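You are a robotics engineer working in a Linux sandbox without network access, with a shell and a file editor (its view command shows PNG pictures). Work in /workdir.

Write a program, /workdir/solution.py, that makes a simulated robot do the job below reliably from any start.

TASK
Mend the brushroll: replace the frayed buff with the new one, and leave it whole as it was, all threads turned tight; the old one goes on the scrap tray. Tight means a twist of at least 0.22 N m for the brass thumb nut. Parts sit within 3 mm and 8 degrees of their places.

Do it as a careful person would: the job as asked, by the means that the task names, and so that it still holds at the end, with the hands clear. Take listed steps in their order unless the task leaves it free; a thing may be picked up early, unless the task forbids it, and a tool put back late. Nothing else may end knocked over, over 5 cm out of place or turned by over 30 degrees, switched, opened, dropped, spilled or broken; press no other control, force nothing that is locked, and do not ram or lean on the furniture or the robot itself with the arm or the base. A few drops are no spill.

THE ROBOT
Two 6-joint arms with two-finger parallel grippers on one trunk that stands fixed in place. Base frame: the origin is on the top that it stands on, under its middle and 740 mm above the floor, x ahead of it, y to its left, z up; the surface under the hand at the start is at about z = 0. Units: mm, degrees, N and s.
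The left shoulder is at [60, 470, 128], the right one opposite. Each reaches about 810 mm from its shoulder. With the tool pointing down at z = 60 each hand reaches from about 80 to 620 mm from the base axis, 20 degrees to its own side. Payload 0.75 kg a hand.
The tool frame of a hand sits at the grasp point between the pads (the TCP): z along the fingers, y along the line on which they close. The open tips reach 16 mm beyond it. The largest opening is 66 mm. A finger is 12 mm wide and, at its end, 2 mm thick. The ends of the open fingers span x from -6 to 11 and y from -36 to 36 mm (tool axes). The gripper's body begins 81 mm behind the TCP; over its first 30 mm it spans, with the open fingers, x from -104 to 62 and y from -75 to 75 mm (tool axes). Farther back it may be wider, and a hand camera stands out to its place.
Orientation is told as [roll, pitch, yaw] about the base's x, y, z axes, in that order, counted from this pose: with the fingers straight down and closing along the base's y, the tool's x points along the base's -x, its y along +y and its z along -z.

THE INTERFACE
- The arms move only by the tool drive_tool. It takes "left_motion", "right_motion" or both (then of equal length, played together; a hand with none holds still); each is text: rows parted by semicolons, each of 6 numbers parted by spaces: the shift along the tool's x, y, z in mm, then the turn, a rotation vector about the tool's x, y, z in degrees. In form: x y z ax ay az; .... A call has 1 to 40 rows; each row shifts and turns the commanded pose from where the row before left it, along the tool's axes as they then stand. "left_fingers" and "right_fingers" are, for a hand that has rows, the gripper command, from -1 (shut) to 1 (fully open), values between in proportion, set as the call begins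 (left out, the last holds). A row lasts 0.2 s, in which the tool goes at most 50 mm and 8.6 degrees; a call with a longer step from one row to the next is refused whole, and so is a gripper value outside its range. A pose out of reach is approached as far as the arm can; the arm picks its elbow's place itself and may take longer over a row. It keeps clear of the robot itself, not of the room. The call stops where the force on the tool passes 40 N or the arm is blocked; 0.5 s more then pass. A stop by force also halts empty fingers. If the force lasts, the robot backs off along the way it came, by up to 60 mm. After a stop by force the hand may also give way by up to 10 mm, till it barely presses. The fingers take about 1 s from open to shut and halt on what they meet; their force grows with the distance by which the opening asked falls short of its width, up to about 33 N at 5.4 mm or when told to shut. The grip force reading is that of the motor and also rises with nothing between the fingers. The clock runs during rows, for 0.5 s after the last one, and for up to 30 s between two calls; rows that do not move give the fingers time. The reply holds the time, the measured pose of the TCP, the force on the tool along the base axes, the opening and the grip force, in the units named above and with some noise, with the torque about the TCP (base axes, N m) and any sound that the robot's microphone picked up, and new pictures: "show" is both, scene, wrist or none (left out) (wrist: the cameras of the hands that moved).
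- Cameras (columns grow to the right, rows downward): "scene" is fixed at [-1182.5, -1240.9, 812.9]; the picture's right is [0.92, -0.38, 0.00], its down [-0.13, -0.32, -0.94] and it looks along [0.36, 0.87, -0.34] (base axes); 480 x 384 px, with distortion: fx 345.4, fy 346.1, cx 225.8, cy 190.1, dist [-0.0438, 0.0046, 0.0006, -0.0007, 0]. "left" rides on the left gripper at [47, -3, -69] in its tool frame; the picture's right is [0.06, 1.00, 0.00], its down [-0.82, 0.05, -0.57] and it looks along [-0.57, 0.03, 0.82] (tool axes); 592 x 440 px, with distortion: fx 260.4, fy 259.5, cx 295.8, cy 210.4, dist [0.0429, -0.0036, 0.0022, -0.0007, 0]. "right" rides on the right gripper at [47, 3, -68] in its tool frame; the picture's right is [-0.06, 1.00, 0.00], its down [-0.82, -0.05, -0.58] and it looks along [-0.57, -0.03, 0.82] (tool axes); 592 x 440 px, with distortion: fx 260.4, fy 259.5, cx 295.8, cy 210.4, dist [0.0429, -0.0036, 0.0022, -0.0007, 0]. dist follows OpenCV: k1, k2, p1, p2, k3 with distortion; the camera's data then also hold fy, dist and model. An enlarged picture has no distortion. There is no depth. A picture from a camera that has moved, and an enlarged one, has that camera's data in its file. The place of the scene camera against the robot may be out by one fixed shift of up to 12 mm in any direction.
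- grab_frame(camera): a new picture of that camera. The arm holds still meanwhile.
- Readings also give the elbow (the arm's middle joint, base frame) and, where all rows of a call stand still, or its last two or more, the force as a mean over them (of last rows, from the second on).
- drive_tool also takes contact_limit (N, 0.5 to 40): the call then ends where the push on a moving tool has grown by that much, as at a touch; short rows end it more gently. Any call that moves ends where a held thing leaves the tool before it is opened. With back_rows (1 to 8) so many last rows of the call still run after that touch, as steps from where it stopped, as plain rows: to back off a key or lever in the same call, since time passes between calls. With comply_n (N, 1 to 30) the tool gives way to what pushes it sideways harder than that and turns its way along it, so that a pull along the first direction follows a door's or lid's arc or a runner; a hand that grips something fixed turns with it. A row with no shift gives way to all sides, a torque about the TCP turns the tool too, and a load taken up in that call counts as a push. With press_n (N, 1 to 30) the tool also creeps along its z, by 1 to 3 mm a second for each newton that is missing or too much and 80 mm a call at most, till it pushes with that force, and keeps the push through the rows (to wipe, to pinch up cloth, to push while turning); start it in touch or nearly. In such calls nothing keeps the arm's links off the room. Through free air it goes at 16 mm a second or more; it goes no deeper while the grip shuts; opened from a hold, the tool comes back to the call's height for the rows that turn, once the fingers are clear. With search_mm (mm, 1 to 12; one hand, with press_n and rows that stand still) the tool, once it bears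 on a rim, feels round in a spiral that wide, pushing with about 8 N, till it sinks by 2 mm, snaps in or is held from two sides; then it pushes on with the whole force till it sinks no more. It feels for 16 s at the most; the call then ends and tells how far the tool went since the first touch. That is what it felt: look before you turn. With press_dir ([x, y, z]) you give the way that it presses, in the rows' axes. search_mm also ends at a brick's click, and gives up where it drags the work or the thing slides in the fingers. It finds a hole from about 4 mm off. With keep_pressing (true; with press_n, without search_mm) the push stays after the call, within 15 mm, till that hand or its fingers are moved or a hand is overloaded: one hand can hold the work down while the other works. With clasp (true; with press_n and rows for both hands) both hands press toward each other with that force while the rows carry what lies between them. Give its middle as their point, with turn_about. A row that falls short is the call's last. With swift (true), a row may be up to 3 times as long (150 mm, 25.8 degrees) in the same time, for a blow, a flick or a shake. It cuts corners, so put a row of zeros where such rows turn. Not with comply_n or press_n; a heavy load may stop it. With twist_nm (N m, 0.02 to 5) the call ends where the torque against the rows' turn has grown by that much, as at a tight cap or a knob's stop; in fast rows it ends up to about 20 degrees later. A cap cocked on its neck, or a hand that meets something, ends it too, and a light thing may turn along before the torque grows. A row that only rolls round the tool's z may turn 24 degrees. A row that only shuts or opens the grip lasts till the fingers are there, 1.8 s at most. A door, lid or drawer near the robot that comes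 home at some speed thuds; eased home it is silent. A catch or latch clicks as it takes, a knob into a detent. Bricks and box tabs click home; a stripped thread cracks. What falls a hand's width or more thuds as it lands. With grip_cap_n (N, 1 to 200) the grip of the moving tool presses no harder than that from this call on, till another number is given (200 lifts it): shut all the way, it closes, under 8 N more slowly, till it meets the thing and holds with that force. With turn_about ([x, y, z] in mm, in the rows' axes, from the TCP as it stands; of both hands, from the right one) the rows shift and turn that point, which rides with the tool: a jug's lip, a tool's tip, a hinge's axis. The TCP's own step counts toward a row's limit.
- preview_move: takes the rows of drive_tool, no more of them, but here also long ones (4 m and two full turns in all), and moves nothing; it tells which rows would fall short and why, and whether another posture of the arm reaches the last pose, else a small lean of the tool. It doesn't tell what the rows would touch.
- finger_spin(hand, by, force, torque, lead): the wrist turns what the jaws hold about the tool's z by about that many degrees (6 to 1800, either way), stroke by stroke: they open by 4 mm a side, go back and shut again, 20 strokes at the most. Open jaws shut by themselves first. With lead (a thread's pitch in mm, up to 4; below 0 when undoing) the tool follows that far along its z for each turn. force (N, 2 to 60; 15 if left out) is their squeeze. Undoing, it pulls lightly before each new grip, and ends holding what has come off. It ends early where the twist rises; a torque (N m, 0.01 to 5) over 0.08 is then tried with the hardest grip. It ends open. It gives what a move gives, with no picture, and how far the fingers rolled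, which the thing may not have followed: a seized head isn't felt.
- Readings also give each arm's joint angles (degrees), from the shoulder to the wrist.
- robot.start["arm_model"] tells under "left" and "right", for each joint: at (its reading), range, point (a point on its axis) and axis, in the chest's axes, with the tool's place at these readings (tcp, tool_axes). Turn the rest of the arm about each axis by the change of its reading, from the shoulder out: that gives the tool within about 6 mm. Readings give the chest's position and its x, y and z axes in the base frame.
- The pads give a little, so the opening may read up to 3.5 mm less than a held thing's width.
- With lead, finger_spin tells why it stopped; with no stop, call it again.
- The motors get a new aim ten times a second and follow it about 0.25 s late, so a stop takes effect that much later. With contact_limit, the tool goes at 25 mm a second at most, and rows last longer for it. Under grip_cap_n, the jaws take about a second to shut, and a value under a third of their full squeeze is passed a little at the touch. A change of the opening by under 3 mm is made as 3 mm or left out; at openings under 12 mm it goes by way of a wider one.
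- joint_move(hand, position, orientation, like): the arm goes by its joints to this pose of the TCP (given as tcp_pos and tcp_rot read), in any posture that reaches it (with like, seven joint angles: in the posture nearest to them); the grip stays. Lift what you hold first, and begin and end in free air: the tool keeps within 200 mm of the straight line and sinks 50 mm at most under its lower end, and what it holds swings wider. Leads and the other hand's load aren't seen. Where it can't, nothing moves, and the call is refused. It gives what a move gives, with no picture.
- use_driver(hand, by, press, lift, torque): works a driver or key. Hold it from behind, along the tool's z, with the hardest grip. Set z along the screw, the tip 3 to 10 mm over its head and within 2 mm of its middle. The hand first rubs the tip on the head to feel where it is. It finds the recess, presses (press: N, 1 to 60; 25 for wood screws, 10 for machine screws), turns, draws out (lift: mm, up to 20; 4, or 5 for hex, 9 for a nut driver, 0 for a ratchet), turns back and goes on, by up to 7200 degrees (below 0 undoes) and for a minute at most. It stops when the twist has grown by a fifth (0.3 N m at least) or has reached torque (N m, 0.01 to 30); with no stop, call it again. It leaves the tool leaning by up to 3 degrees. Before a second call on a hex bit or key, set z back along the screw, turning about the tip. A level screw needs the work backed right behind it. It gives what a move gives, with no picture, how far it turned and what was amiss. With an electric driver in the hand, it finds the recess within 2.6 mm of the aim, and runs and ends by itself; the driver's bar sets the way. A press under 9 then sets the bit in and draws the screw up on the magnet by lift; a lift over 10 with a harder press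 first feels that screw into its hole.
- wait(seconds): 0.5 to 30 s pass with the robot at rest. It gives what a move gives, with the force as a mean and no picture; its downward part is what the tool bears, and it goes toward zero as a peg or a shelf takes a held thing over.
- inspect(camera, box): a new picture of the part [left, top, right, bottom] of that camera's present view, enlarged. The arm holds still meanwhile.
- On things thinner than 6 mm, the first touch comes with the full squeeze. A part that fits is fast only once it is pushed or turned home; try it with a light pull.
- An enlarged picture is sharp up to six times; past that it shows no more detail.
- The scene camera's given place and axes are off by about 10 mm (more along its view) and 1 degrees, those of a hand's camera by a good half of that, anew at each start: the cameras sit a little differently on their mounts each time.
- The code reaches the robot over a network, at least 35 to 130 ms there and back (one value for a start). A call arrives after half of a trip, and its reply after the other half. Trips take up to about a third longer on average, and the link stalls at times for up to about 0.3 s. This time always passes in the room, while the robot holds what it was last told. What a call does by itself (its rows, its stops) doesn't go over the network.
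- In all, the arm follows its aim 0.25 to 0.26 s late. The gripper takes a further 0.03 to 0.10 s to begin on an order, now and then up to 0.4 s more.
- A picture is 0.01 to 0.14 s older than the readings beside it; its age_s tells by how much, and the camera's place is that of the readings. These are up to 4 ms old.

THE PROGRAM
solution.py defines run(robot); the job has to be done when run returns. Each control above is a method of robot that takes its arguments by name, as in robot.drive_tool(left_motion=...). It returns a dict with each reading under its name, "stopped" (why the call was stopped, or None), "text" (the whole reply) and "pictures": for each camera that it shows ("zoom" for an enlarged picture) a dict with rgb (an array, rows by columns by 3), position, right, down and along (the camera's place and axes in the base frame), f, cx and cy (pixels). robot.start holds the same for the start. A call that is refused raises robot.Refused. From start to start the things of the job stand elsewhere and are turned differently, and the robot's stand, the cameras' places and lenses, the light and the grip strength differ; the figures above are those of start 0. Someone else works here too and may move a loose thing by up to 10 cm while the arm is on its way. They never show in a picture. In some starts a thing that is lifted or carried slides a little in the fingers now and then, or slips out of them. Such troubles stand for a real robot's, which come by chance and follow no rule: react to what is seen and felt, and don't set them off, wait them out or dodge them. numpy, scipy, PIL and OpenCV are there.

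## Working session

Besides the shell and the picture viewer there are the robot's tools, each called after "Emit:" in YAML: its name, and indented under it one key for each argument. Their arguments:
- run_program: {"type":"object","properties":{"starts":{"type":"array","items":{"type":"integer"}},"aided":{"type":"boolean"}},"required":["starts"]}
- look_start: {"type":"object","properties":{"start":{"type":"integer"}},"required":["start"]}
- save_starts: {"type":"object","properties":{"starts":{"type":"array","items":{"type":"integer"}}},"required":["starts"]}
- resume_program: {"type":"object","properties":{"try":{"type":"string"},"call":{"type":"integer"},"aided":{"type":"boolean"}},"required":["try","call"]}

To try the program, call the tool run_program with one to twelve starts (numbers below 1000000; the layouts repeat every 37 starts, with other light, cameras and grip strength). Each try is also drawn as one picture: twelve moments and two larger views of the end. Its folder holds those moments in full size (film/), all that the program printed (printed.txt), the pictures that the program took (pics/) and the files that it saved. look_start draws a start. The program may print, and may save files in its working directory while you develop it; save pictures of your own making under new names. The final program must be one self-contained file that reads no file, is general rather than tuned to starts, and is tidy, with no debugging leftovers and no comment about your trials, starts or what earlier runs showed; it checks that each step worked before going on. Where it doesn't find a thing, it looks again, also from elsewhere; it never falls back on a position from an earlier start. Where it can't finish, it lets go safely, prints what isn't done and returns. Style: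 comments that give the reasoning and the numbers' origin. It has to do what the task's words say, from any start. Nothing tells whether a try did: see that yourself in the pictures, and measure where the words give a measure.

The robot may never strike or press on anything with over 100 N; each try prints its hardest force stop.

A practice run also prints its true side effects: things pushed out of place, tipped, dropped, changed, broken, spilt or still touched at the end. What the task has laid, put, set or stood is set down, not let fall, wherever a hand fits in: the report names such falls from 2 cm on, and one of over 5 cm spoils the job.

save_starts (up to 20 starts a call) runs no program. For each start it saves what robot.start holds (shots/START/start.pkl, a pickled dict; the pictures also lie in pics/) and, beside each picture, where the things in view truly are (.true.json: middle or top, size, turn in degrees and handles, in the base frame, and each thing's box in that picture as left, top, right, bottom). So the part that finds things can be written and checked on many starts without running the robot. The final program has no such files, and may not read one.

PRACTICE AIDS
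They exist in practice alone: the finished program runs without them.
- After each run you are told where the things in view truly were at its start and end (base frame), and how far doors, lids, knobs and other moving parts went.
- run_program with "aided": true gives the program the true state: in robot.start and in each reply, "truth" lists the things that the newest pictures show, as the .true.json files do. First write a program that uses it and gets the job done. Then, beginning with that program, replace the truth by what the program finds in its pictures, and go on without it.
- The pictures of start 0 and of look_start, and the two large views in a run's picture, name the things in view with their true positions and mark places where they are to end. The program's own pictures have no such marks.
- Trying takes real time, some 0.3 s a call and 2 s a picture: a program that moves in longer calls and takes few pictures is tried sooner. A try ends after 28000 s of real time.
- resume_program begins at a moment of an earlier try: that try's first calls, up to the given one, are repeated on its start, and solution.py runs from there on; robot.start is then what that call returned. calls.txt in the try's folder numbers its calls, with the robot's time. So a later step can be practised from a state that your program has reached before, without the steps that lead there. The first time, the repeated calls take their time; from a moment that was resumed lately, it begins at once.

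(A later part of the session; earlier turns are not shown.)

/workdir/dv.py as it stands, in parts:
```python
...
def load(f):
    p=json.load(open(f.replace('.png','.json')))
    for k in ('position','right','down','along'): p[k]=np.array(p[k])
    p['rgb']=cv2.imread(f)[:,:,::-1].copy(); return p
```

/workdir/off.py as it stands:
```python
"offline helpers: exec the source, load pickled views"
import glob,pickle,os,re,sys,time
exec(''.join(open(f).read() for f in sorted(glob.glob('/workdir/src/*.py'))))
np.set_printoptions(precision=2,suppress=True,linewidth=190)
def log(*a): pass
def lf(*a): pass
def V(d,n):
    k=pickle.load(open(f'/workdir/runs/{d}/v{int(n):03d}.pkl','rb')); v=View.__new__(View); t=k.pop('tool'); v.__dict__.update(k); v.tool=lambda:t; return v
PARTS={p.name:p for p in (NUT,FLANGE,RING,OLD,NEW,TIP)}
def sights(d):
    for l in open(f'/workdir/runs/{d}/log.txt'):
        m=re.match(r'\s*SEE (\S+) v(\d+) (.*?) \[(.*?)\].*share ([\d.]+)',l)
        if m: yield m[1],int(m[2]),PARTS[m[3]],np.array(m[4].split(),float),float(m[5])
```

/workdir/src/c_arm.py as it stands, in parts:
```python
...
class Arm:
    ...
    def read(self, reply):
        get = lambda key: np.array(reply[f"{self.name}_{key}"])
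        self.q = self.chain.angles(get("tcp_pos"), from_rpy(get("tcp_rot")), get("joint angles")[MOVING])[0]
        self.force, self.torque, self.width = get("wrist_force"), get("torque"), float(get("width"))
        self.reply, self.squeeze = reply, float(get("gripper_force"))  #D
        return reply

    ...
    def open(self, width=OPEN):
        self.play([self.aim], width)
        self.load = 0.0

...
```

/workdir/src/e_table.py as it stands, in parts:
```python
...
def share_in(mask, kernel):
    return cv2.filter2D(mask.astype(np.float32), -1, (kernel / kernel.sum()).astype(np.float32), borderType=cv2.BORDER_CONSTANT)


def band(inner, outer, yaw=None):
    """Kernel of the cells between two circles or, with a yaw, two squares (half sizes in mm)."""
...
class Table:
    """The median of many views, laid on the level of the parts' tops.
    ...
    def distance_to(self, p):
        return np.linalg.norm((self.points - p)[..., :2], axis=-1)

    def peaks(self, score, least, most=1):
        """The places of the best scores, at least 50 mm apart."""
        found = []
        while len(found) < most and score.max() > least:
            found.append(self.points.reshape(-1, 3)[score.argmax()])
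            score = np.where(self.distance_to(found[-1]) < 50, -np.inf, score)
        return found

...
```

```bash
cd /workdir && for n in 029 030 031 032; do ./rl $n | cut -c1-120 | awk 'NR%2==1 || /runs|==/' ; done | head -190; cat e16.py e17.py e18.py
```

```text
/workdir/runs/029_start22
===== [18 38] [-0.89  0.45  0.  ]
##### [18 47]
 drag 112.4 [245 113 67] -76 2 [ 1. -1.] None None [-8.8 13.8 -2.9] [236.9 107 61.7] 02:25:09
 rock0 132.8 [251 101 67] -69 2 [2. 0.] None None [0 -5 1.3] [242.1 93.7 62] 02:27:47
 rock180 139.3 [249 105 67] -68 2 [ 2. -1.] None None [-5.1 4.2 -2.8] [240 98.7 62.1] 02:28:33
 [249 100 67] -67 2 [2. 0.] None None
/workdir/runs/029_start26
===== [18 38] [-0.49  0.87  0.  ]
STOPPED c50 t=103 l [319.4 -1.2 63.6] [0.7 0.3 42.3] F [-1.9 2.1 1.3] Tz -0.04 w 0 22.4 lag [0 0 0 0 0 0] stopped in row
 drag 112.7 [322 82 67] -112 2 [ 0. -2.] [299 48 11] -73 4 41 [-3.1 5.7 -0.8] [330.4 6.3 68.3] 02:24:07
/workdir/runs/029_start32
===== [18 38] [-0.3   0.96  0.  ]
##### [18 47]
 drag 111.7 [186 178 67] -72 2 [ 0. -2.] None None [-8.7 24.9 13.1] [184.5 177.9 62.2] 02:25:14
 rock0 131.5 [188 163 69] -73 1 [0. 0.] None None [-0.8 -1.5 3.3] [186.9 162.8 63.4] 02:28:02
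 rock180 137.5 [189 167 68] -73 3 [ 1. -3.] None None [-3.9 7.2 3.5] [186.8 167.3 62.8] 02:28:55
 [172 166 68] -75 3 [ 0. -3.] None None
/workdir/runs/030_start22
===== [18 38] [-0.89  0.45  0.  ]
##### [18 43]
 press 15 94.7 [251 99 67] -93 2 [ 1. -1.] None None [-2.2 2.1 15.3] [247.3 95.7 151.2] 02:32:54
 press 30 100.3 [251 98 67] -92 2 [ 1. -1.] None None [-3.9 7.3 30.7] [247.5 95 151.4] 02:33:27
 press 3 106 [251 98 67] -92 2 [ 1. -1.] None None [-0.3 1 5.2] [247 96.3 151.1] 02:34:00
/workdir/runs/030_start23
===== [18 38] [-0.08  1.    0.  ]
##### [18 42]
 press 15 91.3 [242 72 67] -72 2 [ 1. -1.] [236 148 11] -81 4 76.2 [-1.4 -1.9 17.2] [247.4 65.8 152.5] 02:32:54
 press 30 96.6 [241 71 68] -70 3 [ 1. -2.] [234 147 10] -78 3 76.3 [-2.8 4.1 28.7] [246.1 64.7 153.3] 02:33:21
 press 3 101.8 [239 72 69] -70 4 [ 1. -4.] [234 147 10] -75 2 75.2 [-1.9 1.4 3.6] [245 67 154.1] 02:33:46
/workdir/runs/030_start30
===== [18 38] [ 0.25 -0.97  0.  ]
##### [18 43]
 press 15 93.4 [225 92 68] -63 1 [0. 1.] [236 54 12] -91 7 39.6 [0 2.3 18.1] [220.3 93.7 151.7] 02:33:02
 press 30 98.8 [225 91 67] -63 2 [0. 2.] [236 53 12] -91 7 39.6 [-3 8 32.1] [220.3 93.8 151.4] 02:33:35
 press 3 104.2 [225 92 67] -63 2 [0. 2.] [236 53 12] -91 7 40.5 [-1.3 2.4 6.7] [219 96.7 151.8] 02:34:09
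/workdir/runs/031_start2
===== [18 38] [-1.    0.07  0.  ]
== n 2
 air 29 [347 72 70] -38 5 [ 5. -1.] [283 74 21] -65 6 64 [-9.6 7.3 -5.6] [9.4 -3 5.6] 02:41:38
 air 80 [347 71 70] -38 4 [5. 0.] [280 73 20] -68 5 67 [-10.3 6.1 -6.7] [9.5 -3.4 5.2] 02:44:51
 air 132 [348 71 69] -38 4 [4. 0.] [275 74 20] -72 5 73.1 [-8.5 5.2 -6.5] [9.7 -3.6 4.8] 02:48:28
 air 183 [348 71 69] -38 3 [4. 0.] [272 74 19] -75 4 76.1 [-8 5.6 -6.7] [9.7 -3.6 4.3] 02:51:43
 down 212 [345 72 65] -38 0 [0. 0.] [270 75 10] -76 0 75.1 [6.3 -7.9 3.8] [3.2 -2.4 -1] 02:53:39
 under 236 [358 103 88] -38 25 [12. 22.] [275 90 51] -75 25 84 [2.9 -11.5 -4.4] [20.9 43.4 16.2] 02:54:26
/workdir/runs/031_start22
===== [18 38] [-0.89  0.45  0.  ]
== n 22
 tipped 4 [257 96 73] -93 7 [ 5. -4.] None None [-6.6 6.7 -8.6] [7.6 -6.4 3.8] 02:40:17
 air 55 [257 96 72] -94 7 [ 5. -4.] None None [-5.7 7.2 -10.1] [7.8 -6.4 3.5] 02:46:48
 air 107 [257 96 72] -94 6 [ 6. -4.] None None [-6.1 5.5 -8.8] [8.1 -6.4 3.5] 02:54:25
 air 158 [258 96 71] -94 6 [ 5. -3.] None None [-6.3 4.6 -10.3] [8.4 -6.5 3.3] 03:02:13
 air 210 [258 96 71] -94 5 [ 5. -3.] None None [-6.3 5.3 -6.1] [8.6 -6.6 3] 03:08:29
 open 218 [255 99 67] -94 2 [ 1. -1.] None None [-0.1 -0.2 -1.1] [2.9 -0.7 68.8] 03:09:09
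/workdir/runs/031_start26
===== [18 38] [-0.49  0.87  0.  ]
== n 26
/workdir/runs/031_start31
===== [18 38] [-0.64  0.77  0.  ]
== n 31
 tipped 4 [215 73 73] -112 8 [ 4. -7.] [177 118 23] -67 5 58.9 [-5.4 10.6 -9] [7.3 -8.7 3.6] 02:40:17
 air 55 [215 72 73] -112 7 [ 4. -5.] [178 115 22] -69 2 56.7 [-5.6 10 -8.7] [6.9 -8.7 2.3] 02:47:05
 air 106 [215 72 72] -112 7 [ 4. -6.] [181 106 19] -68 2 48.1 [-4.5 8.8 -9.3] [7.3 -9.2 2.2] 02:52:52
 air 158 [215 71 72] -112 6 [ 4. -5.] [185 99 15] -66 2 41 [-4.3 7.3 -10.4] [7.5 -9.5 2.1] 02:57:41
 air 209 [222 67 81] -112 8 [ 6. -6.] [190 94 12] -65 7 41.9 [-0.1 0.7 -2.6] [14.1 -13.3 9.8] 03:01:59
 open 217 [225 64 79] -114 13 [ 10. -10.] [189 95 9] -65 1 47.5 [1 -0.1 -2.3] [4.7 -2.4 69.5] 03:02:35
/workdir/runs/031_start32
===== [18 38] [-0.27  0.96  0.  ]
== n 32
 air 29 [189 158 73] -69 7 [ 1. -8.] None None [-2 11.8 -7] [5.9 -7.8 1.7] 02:44:43
 air 80 [191 158 72] -71 7 [ 1. -6.] None None [-1.7 11.7 -6.8] [7.5 -6.4 1.9] 02:55:10
 air 132 [191 157 72] -71 6 [ 1. -6.] None None [-1.5 9.1 -10.6] [8 -7.7 1.5] 03:05:29
 air 183 [191 156 71] -71 6 [ 1. -6.] None None [-0.9 8.6 -9.5] [7.9 -8.7 1.1] 03:16:05
 down 212 [190 164 68] -72 2 [0. 3.] [184 128 12] -116 8 36.5 [2.1 2.5 6.7] [6.1 4.5 -2.5] 03:21:53
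 under 239 [198 214 92] -70 33 [ 6. 32.] [185 154 64] -122 38 61.4 [0.6 -11.5 -8.2] [8.9 61.3 18.6] 03:23:05
/workdir/runs/031_start39
===== [18 38] [-1.    0.07  0.  ]
== n 39
 fwd 24 [350 62 65] -39 0 [0. 0.] [290 65 10] -66 1 60.1 [-23.6 14.9 7.3] [8.1 -13.4 -2.9] 02:42:33
 fwd 77 [343 67 65] -38 0 [0. 0.] [279 70 10] -68 1 64.1 [-20 10.6 8.9] [2.2 -7.6 -2.5] 02:46:43
 fwd 130 [348 66 65] -37 0 [0. 0.] [277 67 10] -72 1 71 [-22.3 13.2 7.3] [6.5 -8.3 -2.5] 02:50:49
 fwd 184 [348 67 65] -36 0 [0. 0.] [274 67 10] -73 0 74 [-21 11.6 8.9] [6.8 -8.1 -2.1] 02:55:02
 open 222 [343 70 65] -34 0 [0. 0.] [267 68 10] -72 0 76 [-1.3 -0.7 -1.9] [-0.1 -2.2 102.5] 02:58:00
/workdir/runs/031_start59
===== [18 38] [-0.89  0.45  0.  ]
== n 59
 fwd 49 [264 90 67] -91 2 [ 1. -1.] None None [-18.6 14.1 6.8] [11 -9.2 -3] 02:46:00
 fwd 100 [264 89 67] -90 2 [ 2. -1.] None None [-17.6 13 9.1] [10.7 -10.6 -2.9] 02:53:08
 fwd 151 [266 89 67] -89 2 [ 2. -1.] None None [-15.4 7.2 4.3] [12.7 -10.4 -2.4] 03:00:24
 fwd 202 [265 87 67] -90 2 [ 1. -2.] None None [-14.6 8.5 6] [12.1 -12 -0.9] 03:06:55
 under 234 [244 147 89] -87 27 [ 5. 26.] [265 148 21] -49 28 21 [2.6 -11.8 -13] [10.7 59.2 16.5] 03:08:28
/workdir/runs/031_start63
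===== [18 38] [-0.49  0.87  0.  ]
== n 63
 fwd 25 [332 -11 67] -100 2 [ 1. -1.] [299 48 11] -73 4 67.6 [-12.4 24.5 9.1] [10.7 -16.5 0.4] 02:42:50
 fwd 78 [330 -12 67] -102 2 [ 1. -2.] [299 48 11] -73 4 67.5 [-6.3 16.6 7.3] [7.8 -17.2 -1.9] 02:49:44
 fwd 131 [332 -11 68] -104 3 [ 1. -3.] [299 48 11] -73 4 67.6 [-12.8 22.3 10.4] [9.5 -17 -1.6] 02:56:47
 fwd 184 [332 -12 70] -104 4 [ 2. -4.] [299 48 11] -73 4 68.5 [-10.3 21.8 9.5] [9.6 -17.5 -0.7] 03:03:58
 open 222 [323 10 70] -106 5 [ 2. -5.] [299 48 11] -73 4 44.9 [-1 1.3 -2.3] [-3.6 3.8 104.7] 03:07:46
/workdir/runs/031_start68
===== [18 38] [-0.64  0.77  0.  ]
== n 68
 fwd 51 [221 61 67] -113 2 [ 1. -2.] [190 91 10] -69 3 43.1 [-10.4 18.6 6.6] [10.8 -16.7 -4.8] 02:47:49
 fwd 104 [222 60 68] -116 3 [ 2. -2.] [197 80 9] -69 2 32 [-11.4 17.7 3.9] [11.7 -16.9 -4] 02:56:37
 fwd 157 [222 61 69] -118 4 [ 1. -4.] [201 70 9] -67 2 22.8 [-10.7 17.2 7.5] [11.1 -16.3 -0.9] 03:04:47
 fwd 210 [221 63 80] -119 6 [ 5. -4.] [196 72 10] -65 5 26.6 [-6.1 13.4 10.5] [9.6 -14.4 9.7] 03:11:15
 under 242 [217 150 89] -120 27 [ 8. 26.] [186 94 9] -64 0 64 [4.3 -6.4 -21.8] [11.6 72.8 7] 03:12:34
/workdir/runs/031_start69
===== [18 38] [-0.22  0.98  0.  ]
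== n 69
STOPPED c55 t=107 l [186.2 170.6 67.3] [1.9 0.1 13] F [-0.6 -0.1 6.2] Tz -0.03 w 52.8 22.5 lag [0 0 0 0 0 0] stopped in 
STOPPED c57 t=111 l [187.9 163.3 67.2] [1.4 0.1 13.1] F [-0.9 -2.8 4.5] Tz -0.04 w 52.8 23 lag [0 0 0 0 0 0] stopped in 
STOPPED c59 t=114 l [190.5 155 67.8] [0.3 -0 13] F [3.4 -8.8 -0.2] Tz 0.03 w 52.8 22.5 lag [0 0 0 0 0 0] stopped in row 
STOPPED c61 t=117 l [192.4 148.4 68.3] [-0.6 -0.1 12.6] F [1.5 -5.8 0.9] Tz 0 w 52.8 22.8 lag [0 0 0 0 0 0] stopped in r
 fwd 25 [191 146 68] -68 2 [ 1. -2.] None None [-1.3 -0.9 7] [6.2 -13.7 -0.1] 02:43:18
STOPPED c66 t=125 l [185.6 184.1 66.9] [1.2 -0.4 12.8] F [-1 4 5.2] Tz 0.01 w 52.8 22.9 lag [0 0 0 0 0 0] stopped in row
STOPPED c69 t=130 l [187 172.6 66] [0.3 -0.2 12.7] F [-0.3 0.9 5.2] Tz -0.11 w 53 22.8 lag [0 0 0 0 0 0] stopped in row 
 fwd 78 [188 142 68] -67 2 [ 0. -3.] None None [-6 25.8 14.3] [2.5 -18.8 -5.2] 02:50:50
 fwd 130 [190 139 68] -67 3 [ 0. -3.] None None [-3.2 17 6.1] [4.2 -21.8 -4.7] 02:59:11
 fwd 182 [189 142 68] -67 3 [ 0. -3.] None None [-3.2 17.4 4.8] [2.9 -18.3 -3.6] 03:06:41
 open 215 [185 182 69] -69 4 [ 2. -4.] None None [-2.3 6.3 -8.1] [-0 12.7 40.7] 03:10:54
/workdir/runs/032_start0
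===== [18 38] [0.2  0.98 0.  ]
  SEE == nut v019 thumb nut [237.3 83.1 134.5] n [ 0.01 -0.01  1.  ] share 0.91 score 0.85 side 29.5
== white 219 201 [0.21 0.98 0.  ] [0.2  0.98 0.  ]
  SEE == buff v023 new buff [249.4 144.9 20.3] n [-0.01 -0.03  1.  ] share 0.61 score 0.56 side -36
== d 61.96260210618597 64.3
== down c55 t=114 l [253.9 166.9 22.4] [0.2 -30 -102.6] F [-0.2 0.5 2.2] Tz 0 w 65.9 0.2 lag [0.4 0.8 0.4 0.8 -0.2 -0.4]
STOPPED c56 t=116 l [255.2 169.2 20.7] [-0.1 -29.8 -102.3] F [-0.6 -0.2 0.2] Tz -0.02 w 26.3 0.1 lag [0 0 0 0 0 0] stopp
 pull 2 [213 10 65] -69 0 [0. 0.] [255 129 9] -49 0 126.2 [1.3 -3.1 -0.4] 26.3
 pull 7 [213 10 65] -69 0 [0. 0.] [255 129 9] -49 0 126.2 [2.4 -3.2 -1.8] 26.3
 pull 12 [213 10 65] -69 0 [0. 0.] [255 129 9] -49 0 126.2 [3.2 -3.1 -1.1] 26.3
 open 17 [213 10 65] -69 0 [0. 0.] [255 129 9] -49 0 126.2 [-0.2 -0.2 -2.2] 65.9
/workdir/runs/032_start2
===== [18 38] [-1.    0.07  0.  ]
  SEE == nut v019 thumb nut [345.1 72.4 136.6] n [ 0.02 -0.03  1.  ] share 0.90 score 0.84 side 29.5
== white 131 130 [-1.  0.  0.] [-1.    0.07  0.  ]
  SEE == buff v023 new buff [289.7 76.4 24.6] n [ 0.07 -0.03  1.  ] share 0.44 score 0.39 side 23.8
== d 52.53734267230809 56.1
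== down c54 t=112 l [259.5 76.7 21] [-0 -30.1 -0.5] F [0.2 -0.2 1.7] Tz -0.03 w 65.9 0 lag [-0.1 0.3 0.5 0.2 0.1 0.2]  
##### [23 54]
 pull 3 [382 71 74] -36 8 [8. 0.] [287 74 12] -80 7 95 [0 -1.7 0] 0
 pull 8 [381 71 73] -36 7 [9. 0.] [287 74 11] -80 6 94 [2.4 -3.8 -2.6] 0
 pull 13 [381 71 73] -36 7 [9. 0.] [287 74 11] -80 6 94 [0.8 -3.6 -2.7] 0
 open 18 [381 71 73] -36 7 [7. 0.] [287 74 11] -80 6 94 [-0.6 0.1 -2.5] 65.9
/workdir/runs/032_start20
===== [18 38] [0.13 0.99 0.  ]
  SEE == nut v019 thumb nut [192 -34.7 134.9] n [0.   0.01 1.  ] share 0.96 score 0.81 side -22.3
== white 309 217 [0.16 0.99 0.  ] [0.13 0.99 0.  ]
  SEE == buff v023 new buff [199.8 25.5 20.5] n [-0.01 -0.04  1.  ] share 0.56 score 0.51 side -38.2
== d 62.31085631501122 61.5
== down c55 t=111 l [204.5 47.1 21.5] [0.3 -30 -97.7] F [-1 2.5 1.4] Tz 0.02 w 65.9 0.1 lag [0.5 -0 -0.5 2.5 0.1 -1.7]  
##### [23 55]
 pull 4 [185 -91 65] -17 0 [0. 0.] [209 8 9] -46 0 101.9 [0.3 -3.7 0.4] 0
 pull 9 [185 -91 65] -17 0 [0. 0.] [209 8 9] -46 0 101.9 [0.6 -4.8 1] 0
 pull 14 [185 -91 65] -17 0 [0. 0.] [209 8 9] -46 0 101.9 [0.5 -4.2 0.3] 0
 open 20 [185 -91 65] -17 0 [0. 0.] [209 8 9] -46 0 101.9 [0.7 -1.5 -2] 65.9
/workdir/runs/032_start27
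===== [18 38] [0.57 0.82 0.  ]
  SEE == nut v019 thumb nut [313.8 55.8 135.3] n [ 0.02 -0.02  1.  ] share 0.91 score 0.87 side -27.8
== white 319 297 [0.63 0.78 0.  ] [0.57 0.82 0.  ]
  SEE == buff v023 new buff [355.2 113.7 20.7] n [-0.02 -0.01  1.  ] share 0.85 score 0.77 side 33
== d 71.14011182398127 71.8
== down c55 t=116 l [363.1 123 22.9] [0.2 -30.1 -128.6] F [1 0.3 1.1] Tz -0.02 w 65.9 0.1 lag [0.3 0.5 0.4 -0.5 -0.2 -0]
##### [23 55]
 pull 3 [312 45 74] -34 8 [-3. -8.] [361 125 10] -40 1 93.8 [-2.7 0.9 -5.1] 43.5
 pull 9 [312 46 74] -33 8 [-3. -8.] [361 127 9] -41 1 94.7 [-5.4 -3.8 -5.4] 43.5
 pull 14 [312 47 74] -33 8 [-3. -8.] [362 130 10] -42 2 96.9 [-7.6 -7.5 -5.4] 43.5
 pull 20 [314 50 73] -33 8 [-3. -7.] [365 136 10] -43 3 100 [-10.5 -8 -2.8] 43.5
 open 24 [315 52 73] -33 8 [-3. -7.] [368 140 11] -44 3 102.7 [-0.6 0.8 -1.8] 65.9
/workdir/runs/032_start35
===== [18 37] [0.46 0.89 0.  ]
  SEE == nut v019 thumb nut [177.5 -65 144.9] n [-0.06  0.03  1.  ] share 0.76 score 0.86 side -17.6
== white 60 60 [0.5  0.87 0.  ] [0.46 0.89 0.  ]
  SEE == buff v023 new buff [224 19.9 19.8] n [-0.01 -0.01  1.  ] share 0.39 score 0.31 side -29.8
== d 96.23321517823351 87.7
== down c54 t=113 l [227.4 25.3 20.8] [-0.3 -30 -113.3] F [0 -1.5 1.7] Tz -0.02 w 66 0.1 lag [0.5 -0.3 0.6 1.3 -0.3 -1] 
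##### [23 54]
 pull 3 [188 -56 74] -82 8 [-4. -7.] [229 23 10] -30 3 89 [0.4 -7.3 1.7] 44.5
 pull 8 [186 -53 74] -79 8 [-3. -8.] [227 30 10] -31 2 92.6 [-0.3 -16.1 -0.3] 44.9
 pull 13 [184 -51 73] -77 8 [-2. -7.] [226 41 10] -31 3 101.1 [-2.2 -17.6 -0.4] 44.5
 pull 18 [189 -36 65] -76 0 [0. 0.] [249 68 9] -29 1 120.1 [0.1 -4.6 2.8] 43.9
/workdir/runs/032_start9
===== [18 38] [0.08 1.   0.  ]
  SEE == nut v019 thumb nut [212 7.1 135.8] n [ 0.01 -0.03  1.  ] share 0.89 score 0.81 side 32.3
== white 373 338 [0.1  0.99 0.  ] [0.08 1.   0.  ]
  SEE == buff v023 new buff [218 87.2 20.9] n [-0.08 -0.    1.  ] share 0.73 score 0.63 side 4.5
== d 77.09853237974154 79.2
== down c54 t=113 l [218.5 93.5 21.3] [0.1 -30 -95] F [0 1 1.8] Tz -0.02 w 65.9 0 lag [0.3 0.5 -0 -0.1 0.2 0.2]  
 shut 0 [214 -10 74] -65 8 [-2. -8.] [220 79 9] -80 1 89.2 [-0.7 0.3 0.2] 47.2
def rel(robot):
    s=robot.last['brushroll stand']; b=robot.last.get('buff')
    return (s, b, round(flat(np.array(s[0])-b[0]),1) if b else None)
def run(robot):
    robot=Spy(robot); j=Job(robot); j.get_bearings()
    a=j.engage(j.nearest(j.axis)); b=j.arms[a.side>0]
    f=j.sight(a,NUT,at(j.axis,NUT.top),30); ax=at(f.centre,0); a.look()
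    log('=====',COUNT)
    yaw=j.best_yaw(a,at(ax,100)); R=down(yaw)
    a.travel(at(ax,160),R); a.glide(at(ax,100),R,15); a.shut(20); st(a,'held')
    log('#####',COUNT)
    for k in range(1,16):
        a.read(robot.wait(seconds=30)); a.look(); log('REL',k*30,*rel(robot),v1(a.force))
    a.open(); a.glide(at(a.pose()[0],170),R,20); a.look(); log('REL',*rel(robot))
    for k in range(2):
        a.read(robot.wait(seconds=30)); a.look(); log('REL',k*30,*rel(robot),v1(a.force))
def run(robot):
    robot,j,a,b,ax,d=begin(robot)
    yaw=j.best_yaw(a,at(ax,100),bearing(d)+np.array([90,270])); R=down(yaw); P=at(ax,66)
    a.travel(at(ax,160),R); a.glide(P,R,15); a.shut(30); st(a,'held')
    log('#####',COUNT)
    def path(poses):
        js=[a.aim]
        for p,M in poses: js+=a.line(p,M,12,js[-1])
        a.play(js[1:])
    def rep(tag): a.go(P,R); a.look(); log('REL',tag,a.reply['clock'],*rel(robot),v1(a.force),v1(a.pose()[0]),time.strftime('%T'))
    path([(P,down(yaw+t)) for t in (35,-35,35,-35,0)]); rep('twist')
    path([(P+d*t,R) for t in (-30,30,-30,30,-30,30,0)]); rep('drag')
    path([(P+28*heading(t),R) for t in range(0,1080,30)]); rep('circle')
    for t in (0,90,180,270):
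        e=heading(bearing(d)+t); piv=ax-72*e; T=rot(np.cross(e,UP)*14)
        path([(piv+T@(P-piv),T@R),(piv+T@(P-piv),T@R),(P-8*UP,R)]); rep('rock%d'%t)
    a.open(); a.go(at(a.pose()[0],170),R,20); a.look(); log('REL',*rel(robot))
def run(robot):
    robot,j,a,b,ax,d=begin(robot)
    yaw=j.best_yaw(a,at(ax,100),bearing(d)+np.array([90,270])); R=down(yaw); P=at(ax,152)
    def rep(tag): a.look(); log('REL',tag,a.reply['clock'],*rel(robot),v1(a.force),v1(a.pose()[0]),time.strftime('%T'))
    a.travel(at(ax,165),R); a.open(20); a.glide(P,R,5); 
    log('#####',COUNT)
    for f in (3,15,30,30,30,3,3):
        a.play([a.aim]*10,press_n=f); a.aim=a.q+a.lags.mean(0); rep('press %d'%f)
```

```bash
cd /workdir && ./rl 031 | grep "runs\|under\|open\|down" | cut -c1-130; for d in 026_start22 026_start30 027_start30 025_start22; do echo $d; grep -v glide runs/$d/log.txt | grep -v "TRUE \(tan\|clamp\|frayed\|brass\|scrap\)" | tail -14 | cut -c1-140; done; cat e15.py
```

```text
/workdir/runs/031_start2
 down 212 [345 72 65] -38 0 [0. 0.] [270 75 10] -76 0 75.1 [6.3 -7.9 3.8] [3.2 -2.4 -1] 02:53:39
 open 218 [345 72 65] -38 0 [0. 0.] [270 75 10] -76 0 75.1 [-1.1 0.5 -2.3] [2.5 0.4 68.8] 02:53:51
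 under 236 [358 103 88] -38 25 [12. 22.] [275 90 51] -75 25 84 [2.9 -11.5 -4.4] [20.9 43.4 16.2] 02:54:26
/workdir/runs/031_start22
 down 213 [255 99 67] -94 1 [ 1. -1.] None None [2.8 -6 1.4] [2.1 -1.7 -3.4] 03:08:56
 open 218 [255 99 67] -94 2 [ 1. -1.] None None [-0.1 -0.2 -1.1] [2.9 -0.7 68.8] 03:09:09
 under 239 [263 136 89] -93 27 [ 7. 27.] [235 145 24] -53 28 29.4 [1.2 -11.1 -7.6] [11.3 53.5 15.4] 03:09:57
/workdir/runs/031_start26
/workdir/runs/031_start31
 down 212 [215 73 80] -112 1 [1. 0.] [189 95 8] -65 1 34.1 [1.9 -3.8 10.9] [3.8 -3.8 7.7] 03:02:13
 open 217 [225 64 79] -114 13 [ 10. -10.] [189 95 9] -65 1 47.5 [1 -0.1 -2.3] [4.7 -2.4 69.5] 03:02:35
 under 240 [236 109 89] -113 27 [13. 24.] [189 96 9] -67 0 48.8 [1.4 -9.2 -12] [13.9 60.8 7] 03:03:17
/workdir/runs/031_start32
 down 212 [190 164 68] -72 2 [0. 3.] [184 128 12] -116 8 36.5 [2.1 2.5 6.7] [6.1 4.5 -2.5] 03:21:53
 open 218 [192 167 68] -72 3 [0. 2.] [184 128 12] -116 8 39.8 [-0.8 0.2 -1.5] [5.8 5.8 68.9] 03:22:11
 under 239 [198 214 92] -70 33 [ 6. 32.] [185 154 64] -122 38 61.4 [0.6 -11.5 -8.2] [8.9 61.3 18.6] 03:23:05
/workdir/runs/031_start39
 open 222 [343 70 65] -34 0 [0. 0.] [267 68 10] -72 0 76 [-1.3 -0.7 -1.9] [-0.1 -2.2 102.5] 02:58:00
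 under 242 [355 100 87] -33 24 [ 9. 23.] [272 81 50] -70 24 85.1 [2.8 -10.7 -5.4] [20.3 42 15.8] 02:58:42
/workdir/runs/031_start59
 open 212 [238 105 67] -90 2 [ 0. -2.] None None [0.6 -0.3 -1.8] [-9.3 3.6 103.3] 03:07:38
 under 234 [244 147 89] -87 27 [ 5. 26.] [265 148 21] -49 28 21 [2.6 -11.8 -13] [10.7 59.2 16.5] 03:08:28
/workdir/runs/031_start63
 open 222 [323 10 70] -106 5 [ 2. -5.] [299 48 11] -73 4 44.9 [-1 1.3 -2.3] [-3.6 3.8 104.7] 03:07:46
 under 248 [334 42 86] -106 22 [11. 19.] [322 9 33] -64 25 35.1 [0.7 -7.5 -1.6] [19.2 45.7 11.9] 03:08:33
/workdir/runs/031_start68
 open 220 [207 87 80] -118 1 [ 1. -1.] [187 92 8] -64 0 20.6 [-0.1 -0.8 -0.6] [-0.2 4.1 102.7] 03:11:49
 under 242 [217 150 89] -120 27 [ 8. 26.] [186 94 9] -64 0 64 [4.3 -6.4 -21.8] [11.6 72.8 7] 03:12:34
/workdir/runs/031_start69
 open 215 [185 182 69] -69 4 [ 2. -4.] None None [-2.3 6.3 -8.1] [-0 12.7 40.7] 03:10:54
 under 239 [190 240 89] -67 28 [ 5. 28.] [183 175 58] -115 33 65.4 [3.7 -8.9 -15.4] [9.9 65.3 20] 03:12:01
026_start22
      TRUE brushroll stand [275.0, 84.0, 86.0] -96.0 23
tip 25 c56 t=106 l [280.4 73.6 116.4] [-26.2 1.4 -117.8] F [-10.3 11.4 -5.7] Tz 0.12 w 52.8 23.4 lag [-1.5 -0.6 -0.2 0.5 -0.8 -0.5]  
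      TRUE brushroll stand [282.0, 80.0, 90.0] -98.0 28
tip 30 c58 t=108 l [289.6 67.8 118.3] [-31.3 1.2 -118.2] F [-10.8 12.3 -5.1] Tz 0.1 w 52.8 24.2 lag [-1.5 -0.8 0.2 0.4 -1.1 -0.2]  
      TRUE brushroll stand [270.0, 87.0, 83.0] -96.0 18
tip 20 c61 t=111 l [273.6 78.2 114.2] [-22.0 0.7 -117.8] F [-4.2 0.5 3.3] Tz -0.03 w 52.6 24.0 lag [-0.9 -1.3 0.9 -0.3 -1.7 0.1]  
      TRUE brushroll stand [264.0, 92.0, 79.0] -95.0 13
tip 15 c63 t=113 l [265.5 84.2 110.9] [-17.0 0.9 -118.1] F [-4.3 3.6 3.1] Tz -0.22 w 52.6 23.7 lag [-0.8 -1.2 0.8 -0.1 -1.8 0.5]  
      TRUE brushroll stand [258.0, 96.0, 74.0] -94.0 8
tip 10 c66 t=116 l [257.3 89.8 106.5] [-11.9 0.9 -118.0] F [-5.0 4.2 2.7] Tz -0.06 w 52.6 24.1 lag [-0.6 -1.0 0.5 -0.2 -1.6 0.7]  
      TRUE brushroll stand [253.0, 99.0, 68.0] -93.0 3
tip 5 c68 t=118 l [248.9 95.1 100.7] [-6.9 1.4 -117.5] F [-6.0 5.4 2.9] Tz -0.07 w 52.8 24.4 lag [-0.7 -1.1 0.4 0.0 -1.8 0.1]  
      TRUE brushroll stand [252.0, 99.0, 67.0] -93.0 2
tip 0 c70 t=120 l [246.7 96.1 99.8] [-0.7 0.2 -116.8] F [-1.0 -2.4 4.3] Tz 0.02 w 52.3 22.1 lag [-0.0 -0.6 0.8 -0.3 -0.9 0.3]  
026_start30
tip 15 c63 t=111 l [211.2 125.3 108.0] [-14.0 -0.1 14.6] F [-0.2 -2.3 -8.5] Tz -0.08 w 52.8 23.0 lag [-0.2 -0.4 -0.8 0.3 0.3 -0.1]  
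      TRUE brushroll stand [219.0, 111.0, 73.0] -64.0 8
      TRUE buff [232.0, 65.0, 22.0] -91.0 13
tip 10 c66 t=113 l [213.9 116.1 103.5] [-9.0 -0.2 14.6] F [-0.9 -2.0 -11.1] Tz 0.02 w 52.8 22.5 lag [-0.2 -0.4 -0.9 0.4 0.3 -0.2]  
      TRUE brushroll stand [221.0, 105.0, 67.0] -64.0 2
      TRUE buff [233.0, 63.0, 12.0] -91.0 7
tip 5 c68 t=115 l [216.1 107.4 97.6] [-4.0 -0.1 14.6] F [-1.5 -0.3 -9.3] Tz -0.01 w 52.8 22.3 lag [-0.1 -0.4 -1.1 0.3 0.5 -0.1]  
      TRUE brushroll stand [224.0, 101.0, 68.0] -64.0 3
      TRUE buff [233.0, 63.0, 10.0] -91.0 3
tip 0 c70 t=118 l [220.2 101.1 98.6] [1.0 -0.1 14.8] F [-4.4 9.5 3.7] Tz -0.03 w 52.8 22.6 lag [0.3 0.3 -0.7 0.2 -0.6 0.1]  
      TRUE brushroll stand [222.0, 105.0, 67.0] -65.0 2
      TRUE buff [233.0, 63.0, 12.0] -92.0 7
      TRUE brushroll stand [221.0, 106.0, 67.0] -65.0 2
      TRUE buff [232.0, 63.0, 12.0] -93.0 7
027_start30
      TRUE buff [239.0, 10.0, 9.0] -88.0 0
      TRUE buff [239.0, 9.0, 9.0] -88.0 0
drag c137 t=640 l [223.6 104.6 69.3] [-0.6 -0.6 15.3] F [1.3 -1.3 2.4] Tz -0.04 w 52.6 19.1 lag [-1.0 -9.8 14.5 0.5 -4.0 -1.8]  
REL ([231.0, 106.0, 73.0], -54.0, 8) ([239.0, 9.0, 9.0], -88.0, 0) 97.3
      TRUE brushroll stand [231.0, 105.0, 72.0] -54.0 7
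      TRUE buff [240.0, 9.0, 8.0] -88.0 0
      TRUE brushroll stand [245.0, 64.0, 73.0] -57.0 7
      TRUE buff [247.0, -32.0, 8.0] -91.0 0
      TRUE brushroll stand [245.0, 62.0, 73.0] -57.0 7
      TRUE buff [247.0, -34.0, 8.0] -91.0 0
      TRUE brushroll stand [245.0, 60.0, 73.0] -56.0 7
      TRUE buff [247.0, -35.0, 8.0] -91.0 1
      TRUE buff [247.0, -35.0, 7.0] -91.0 1
REL ([245.0, 60.0, 73.0], -56.0, 7) ([247.0, -35.0, 7.0], -91.0, 1) 95.0
025_start22
drag c51 t=103 l [252.0 91.4 62.6] [-2.4 1.3 -117.7] F [-10.7 11.6 1.3] Tz 0.23 w 52.6 19.6 lag [-1.5 0.1 -1.0 -0.4 -1.9 -0.3]  
      TRUE brushroll stand [261.0, 89.0, 67.0] -93.0 2
drag c52 t=106 l [256.4 87.3 62.6] [-2.4 1.2 -117.9] F [-13.5 12.0 2.7] Tz 0.21 w 52.6 19.5 lag [-1.7 0.1 -0.8 -0.5 -1.9 -0.2]  
      TRUE brushroll stand [265.0, 86.0, 67.0] -93.0 2
drag c53 t=108 l [259.5 84.1 62.4] [-2.5 1.2 -118.0] F [-14.0 15.1 2.7] Tz 0.18 w 52.6 19.3 lag [-1.9 0.1 -1.0 -0.4 -1.9 -0.3]  
      TRUE brushroll stand [271.0, 81.0, 67.0] -93.0 2
drag c54 t=110 l [265.4 79.2 62.7] [-2.4 1.0 -118.2] F [-13.2 10.8 0.4] Tz 0.25 w 52.6 19.0 lag [-1.9 -0.1 -0.6 -0.6 -1.9 -0.1]  
      TRUE brushroll stand [274.0, 78.0, 67.0] -93.0 2
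drag c55 t=112 l [269.3 76.1 62.9] [-2.5 1.3 -118.3] F [-13.4 12.7 0.2] Tz 0.14 w 52.6 19.4 lag [-2.2 -0.1 -0.5 -0.4 -2.2 -0.3]  
      TRUE brushroll stand [280.0, 74.0, 67.0] -93.0 2
drag c56 t=115 l [274.2 72.1 62.6] [-2.5 1.2 -118.3] F [-14.2 13.0 -0.3] Tz 0.22 w 52.6 19.5 lag [-2.3 -0.3 -0.3 -0.4 -2.2 -0.5]  
      TRUE brushroll stand [286.0, 70.0, 67.0] -93.0 2
drag c57 t=117 l [280.7 68.1 62.8] [-2.3 1.1 -118.4] F [-12.9 10.6 -2.3] Tz 0.16 w 52.6 19.2 lag [-2.2 -0.4 -0.0 -0.3 -2.1 -0.3]  
      TRUE brushroll stand [286.0, 69.0, 67.0] -93.0 2
DIRS={(241,79):(13,63),(341,73):(-56,4),(251,100):(-2,1),(226,92):(10,-38),(188,-56):(40,78)}
import os
def rel(robot):
    s=robot.last['brushroll stand']; b=robot.last.get('buff')
    return (s, b, round(flat(np.array(s[0])-b[0]),1) if b else None)
def run(robot):
    robot=Spy(robot); j=Job(robot); j.get_bearings()
    a=j.engage(j.nearest(j.axis)); b=j.arms[a.side>0]
    c=robot.last['brushroll stand'][0]; d=unit(np.r_[min(DIRS.items(),key=lambda kv:flat(np.array(kv[0])-c[:2]))[1],0])
    f=j.sight(a,NUT,at(j.axis,NUT.top),30); ax=at(f.centre,0); a.look()
    log('=====',COUNT)
    yaw=j.best_yaw(a,at(ax,100),bearing(d)+np.array([90,270])); R=down(yaw)
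    a.travel(at(ax,160),R); a.glide(at(ax,66),R,15); a.shut(20); st(a,'held')
    log('#####',COUNT)
    a.go(at(ax,66)-d*12,R,1.0)
    for k in range(1,16):
        a.go(at(ax,66)-d*(12+k*4),R,0.025); st(a,'drag'); a.look(); log('REL',*rel(robot))
    a.open(); a.glide(at(a.pose()[0],170),R,20); a.look(); log('REL',*rel(robot))
```

```bash
cd /workdir && cat > t8.py <<'E'
exec(open('off.py').read())
ims=[]
for s in (12,14,29):
    d='037_start%d'%s
    vs=[V(d,n) for n in range(1,31)]
    T=Table(vs,35.0)
    img=np.clip(np.exp(T.colour)*[150,115,75],0,255).astype(np.uint8)*T.seen[...,None]
    m=img.copy(); m[T.white]=[0,0,255]; m[T.paper]//=3
    score=share_in(T.white,band(0,14))-share_in(T.white,band(36,46))
    pk=T.peaks(score,0.3,8); print(s,[(p[:2],round(float(score[T.distance_to(p)<1][0]),2)) for p in pk])
    ims.append(np.hstack([img[::-1,::-1],m[::-1,::-1]]))
cv2.imwrite('m1.png',np.vstack(ims)[...,::-1])
E
python t8.py; python - <<'E'
import json,glob
for s in (12,14,29):
    seen={}
    for f in glob.glob(f'/workdir/shots/{s}/pics/*.true.json'):
        j=json.load(open(f)); 
        for t in (j if isinstance(j,list) else j.get('things',j)): seen[t['name']]=t
    print(s)
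    for n,t in seen.items(): print('  ',n,t.get('centre') or t.get('top'),t['size'],t.get('yaw'))
E
```

```text
12 [(array([ 350., -544.]), 0.98), (array([400., 528.]), 0.9), (array([ 228., -230.]), 0.85), (array([332., 472.]), 0.81), (array([170., 282.]), 0.78), (array([222., 630.]), 0.77), (array([314., 534.]), 0.65), (array([280., 632.]), 0.64)]
14 [(array([ 344., -556.]), 0.99), (array([ 356., -292.]), 0.93), (array([408., 510.]), 0.92), (array([332., 612.]), 0.88), (array([342., 456.]), 0.87), (array([340., 350.]), 0.86), (array([326., 512.]), 0.68), (array([506., 892.]), 0.64)]
29 [(array([ 308., -458.]), 0.98), (array([400., 604.]), 0.93), (array([324., 556.]), 0.85), (array([230., 718.]), 0.8), (array([ 238., -226.]), 0.71), (array([322., 702.]), 0.65), (array([230., 630.]), 0.65), (array([362., 752.]), 0.62)]
12
   brushroll stand [220.0, 49.0, 65.0] [144.0, 144.0, 130.0] -108.0
   black bristle ring [220.0, 49.0, 58.0] [53.0, 53.0, 18.0] -108.0
   buff [152.0, 276.0, 27.0] [53.0, 53.0, 18.0] 176.0
   tan bristle ring [220.0, 49.0, 94.0] [53.0, 53.0, 18.0] -108.0
   clamping flange [220.0, 49.0, 109.0] [41.0, 41.0, 12.0] -108.0
   brass thumb nut [220.0, 49.0, 124.0] [34.0, 34.0, 19.0] -108.0
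   frayed buff [220.0, 49.0, 76.0] [53.0, 53.0, 18.0] -108.0
   scrap tray [222.0, -227.0, 12.0] [100.0, 100.0, 24.0] 130.0
   brushroll leaflet [516.0, 67.0, 133.0] [420.0, 193.0, 265.0] -84.0
   moose cut-out [215.0, 335.0, 41.0] [59.0, 6.0, 69.0] -89.0
   fir cut-out [299.0, 389.0, 59.0] [50.0, 6.0, 106.0] -89.0
   forest cut-out [384.0, 360.0, 58.0] [108.0, 6.0, 104.0] -89.0
   gift box leaflet [561.0, -384.0, 133.0] [420.0, 193.0, 265.0] 91.0Traceback (most recent call last):
  File "<stdin>", line 8, in <module>
KeyError: 'size'
```

View /workdir/m1.png

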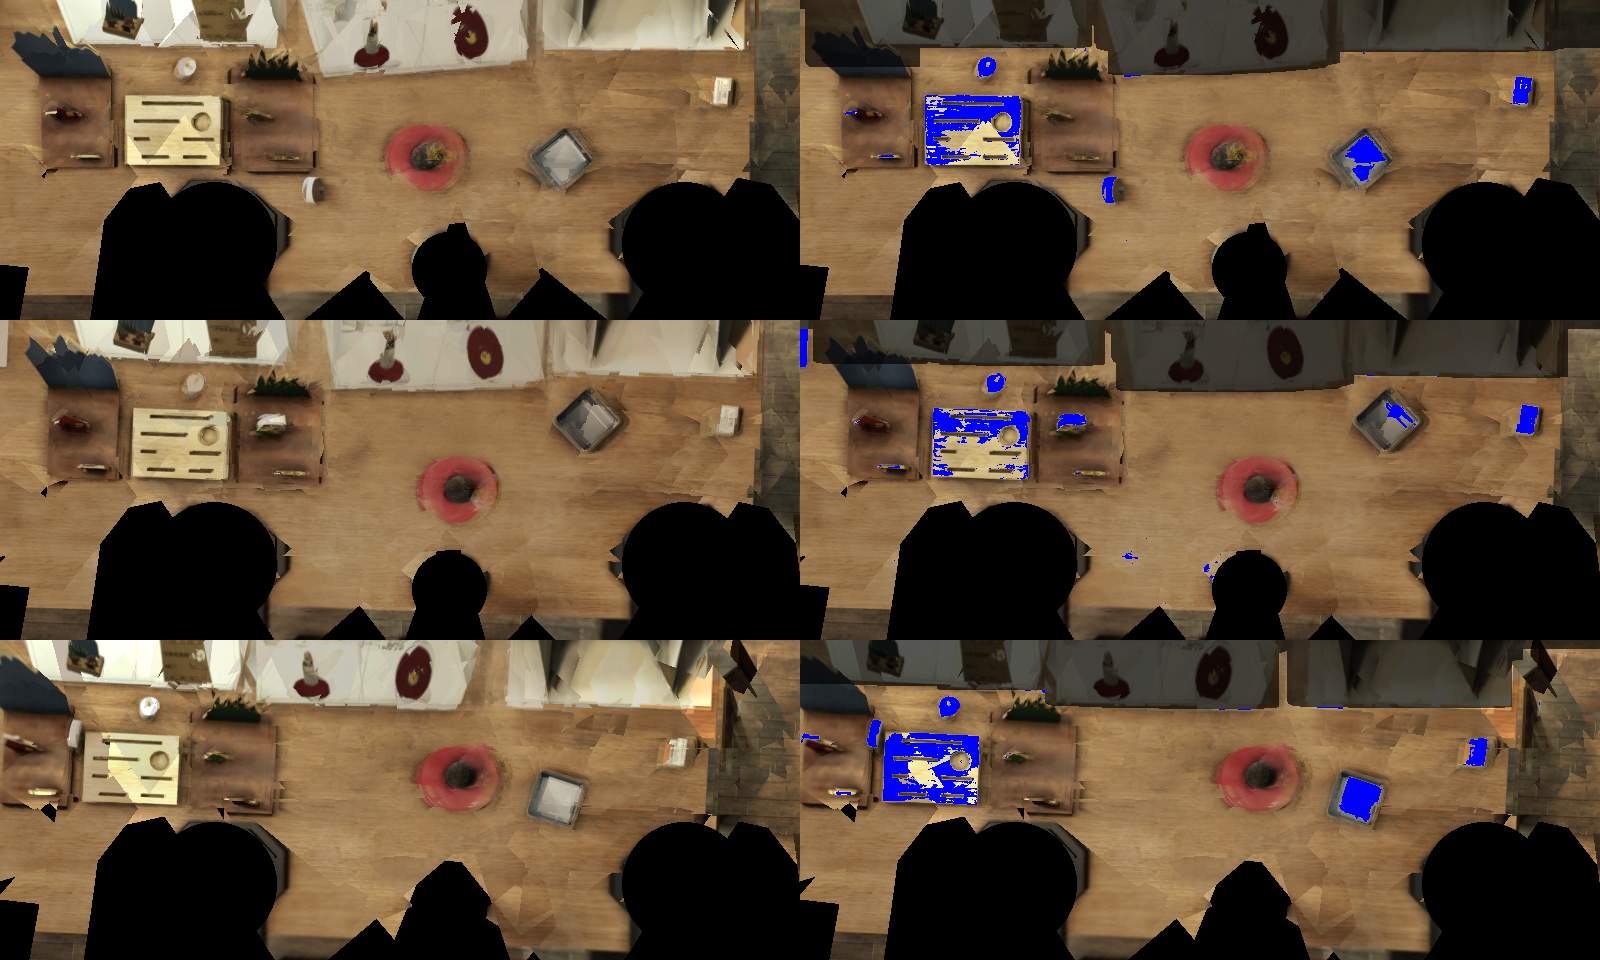

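```bash
cd /workdir && cat > t8.py <<'E'
exec(open('off.py').read())
for s in (12,14,29):
    d='037_start%d'%s
    vs=[V(d,n) for n in range(1,31)]
    for lev in (35.,50.):
        T=Table(vs,lev); c=T.colour; cool=c[...,2]-c[...,0]
        score=share_in(T.white,band(0,14))-share_in(T.white,band(36,46))
        print(s,lev,'paper',np.median(c[T.paper&T.seen&(T.light>0.2)],0))
        for p in T.peaks(score,0.3,8):
            m=(T.distance_to(p)<14)&T.white; k=np.median(c[m],0); print('   ',p[:2],k,'cool %.2f'%np.median(cool[m]))
        w=np.where(T.white,cool,0)**2
        score=share_in(w,band(0,14))-share_in(w,band(36,46))
        print('  graded',[(p[:2].tolist(),round(float(score[T.distance_to(p)<1][0]),2)) for p in T.peaks(score,0.0,8)])
E
python t8.py
```

```text
12 35.0 paper [0.27 0.49 0.8 ]
    [ 350. -544.] [0.35 0.57 0.83] cool 0.48
    [400. 528.] [0.26 0.44 0.82] cool 0.58
    [ 228. -230.] [0.11 0.33 0.66] cool 0.54
    [332. 472.] [0.4  0.61 0.82] cool 0.41
    [170. 282.] [0.3  0.56 0.94] cool 0.63
    [222. 630.] [0.52 0.73 0.89] cool 0.36
    [314. 534.] [0.4  0.6  0.81] cool 0.41
    [280. 632.] [0.36 0.54 0.73] cool 0.36
  graded [([170.0, 280.0], 0.28), ([404.0, 522.0], 0.28), ([234.0, -230.0], 0.25), ([348.0, -544.0], 0.23), ([332.0, 474.0], 0.14), ([184.0, -226.0], 0.12), ([314.0, 534.0], 0.12), ([222.0, 628.0], 0.1)]
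12 50.0 paper [0.27 0.49 0.79]
    [ 222. -232.] [0.09 0.3  0.63] cool 0.53
    [402. 224.] [0.26 0.48 0.79] cool 0.53
    [ 360. -550.] [0.4  0.61 0.88] cool 0.47
    [326. 476.] [0.38 0.61 0.82] cool 0.41
    [154. 276.] [0.32 0.59 0.95] cool 0.63
    [396. 528.] [0.22 0.43 0.8 ] cool 0.58
    [488. 376.] [0.41 0.66 1.01] cool 0.60
    [308. 538.] [0.41 0.61 0.82] cool 0.40
  graded [([164.0, 276.0], 0.32), ([406.0, 226.0], 0.29), ([222.0, -228.0], 0.27), ([490.0, 376.0], 0.27), ([396.0, 528.0], 0.23), ([360.0, -550.0], 0.2), ([444.0, 356.0], 0.16), ([326.0, 476.0], 0.15)]
14 35.0 paper [0.2  0.39 0.67]
    [ 344. -556.] [0.23 0.43 0.71] cool 0.48
    [ 356. -292.] [0.03 0.21 0.5 ] cool 0.46
    [408. 510.] [0.21 0.39 0.69] cool 0.47
    [332. 612.] [0.34 0.54 0.71] cool 0.36
    [342. 456.] [0.25 0.51 0.73] cool 0.47
    [340. 350.] [0.26 0.51 0.87] cool 0.57
    [326. 512.] [0.38 0.55 0.73] cool 0.37
    [506. 892.] [0.21 0.39 0.66] cool 0.45
  graded [([340.0, 358.0], 0.27), ([350.0, -556.0], 0.23), ([356.0, -292.0], 0.21), ([342.0, 458.0], 0.2), ([410.0, 510.0], 0.2), ([480.0, 892.0], 0.13), ([332.0, 612.0], 0.12), ([328.0, 536.0], 0.11)]
14 50.0 paper [0.19 0.37 0.65]
    [ 346. -560.] [0.25 0.45 0.72] cool 0.47
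    [328. 610.] [0.35 0.54 0.69] cool 0.35
    [488. 888.] [0.21 0.37 0.65] cool 0.44
    [334. 468.] [0.24 0.48 0.67] cool 0.45
    [334. 360.] [0.35 0.58 0.87] cool 0.58
    [ 350. -292.] [0.03 0.19 0.48] cool 0.45
    [238. 610.] [0.33 0.49 0.63] cool 0.30
    [402. 514.] [0.21 0.39 0.69] cool 0.47
  graded [([336.0, 358.0], 0.26), ([346.0, -562.0], 0.2), ([450.0, 888.0], 0.19), ([334.0, 468.0], 0.18), ([500.0, 886.0], 0.16), ([350.0, -292.0], 0.15), ([402.0, 514.0], 0.13), ([330.0, 610.0], 0.11)]
29 35.0 paper [0.28 0.52 0.81]
    [ 308. -458.] [0.3  0.52 0.79] cool 0.49
    [400. 604.] [0.62 0.88 1.23] cool 0.68
    [324. 556.] [0.38 0.62 0.82] cool 0.44
    [230. 718.] [0.24 0.38 0.55] cool 0.30
    [ 238. -226.] [0.25 0.49 0.81] cool 0.57
    [322. 702.] [0.24 0.4  0.6 ] cool 0.36
    [230. 630.] [0.49 0.75 0.9 ] cool 0.41
    [362. 752.] [0.25 0.46 0.83] cool 0.58
  graded [([402.0, 600.0], 0.4), ([226.0, -220.0], 0.25), ([306.0, -458.0], 0.24), ([362.0, 752.0], 0.22), ([320.0, 646.0], 0.18), ([334.0, 556.0], 0.18), ([230.0, 628.0], 0.12), ([282.0, 610.0], 0.1)]
29 50.0 paper [0.28 0.52 0.81]
    [ 218. -224.] [0.25 0.48 0.81] cool 0.57
    [398. 604.] [0.39 0.66 1.07] cool 0.68
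    [322. 558.] [0.38 0.63 0.82] cool 0.44
    [230. 714.] [0.23 0.36 0.53] cool 0.30
    [356. 750.] [0.24 0.45 0.82] cool 0.58
    [ 306. -450.] [0.22 0.4  0.65] cool 0.45
    [322. 700.] [0.22 0.37 0.57] cool 0.35
    [278. 608.] [0.38 0.63 0.79] cool 0.40
  graded [([398.0, 604.0], 0.36), ([218.0, -224.0], 0.28), ([354.0, 748.0], 0.25), ([322.0, 558.0], 0.16), ([318.0, 644.0], 0.15), ([306.0, -450.0], 0.14), ([280.0, 610.0], 0.11), ([308.0, 704.0], 0.1)]
```

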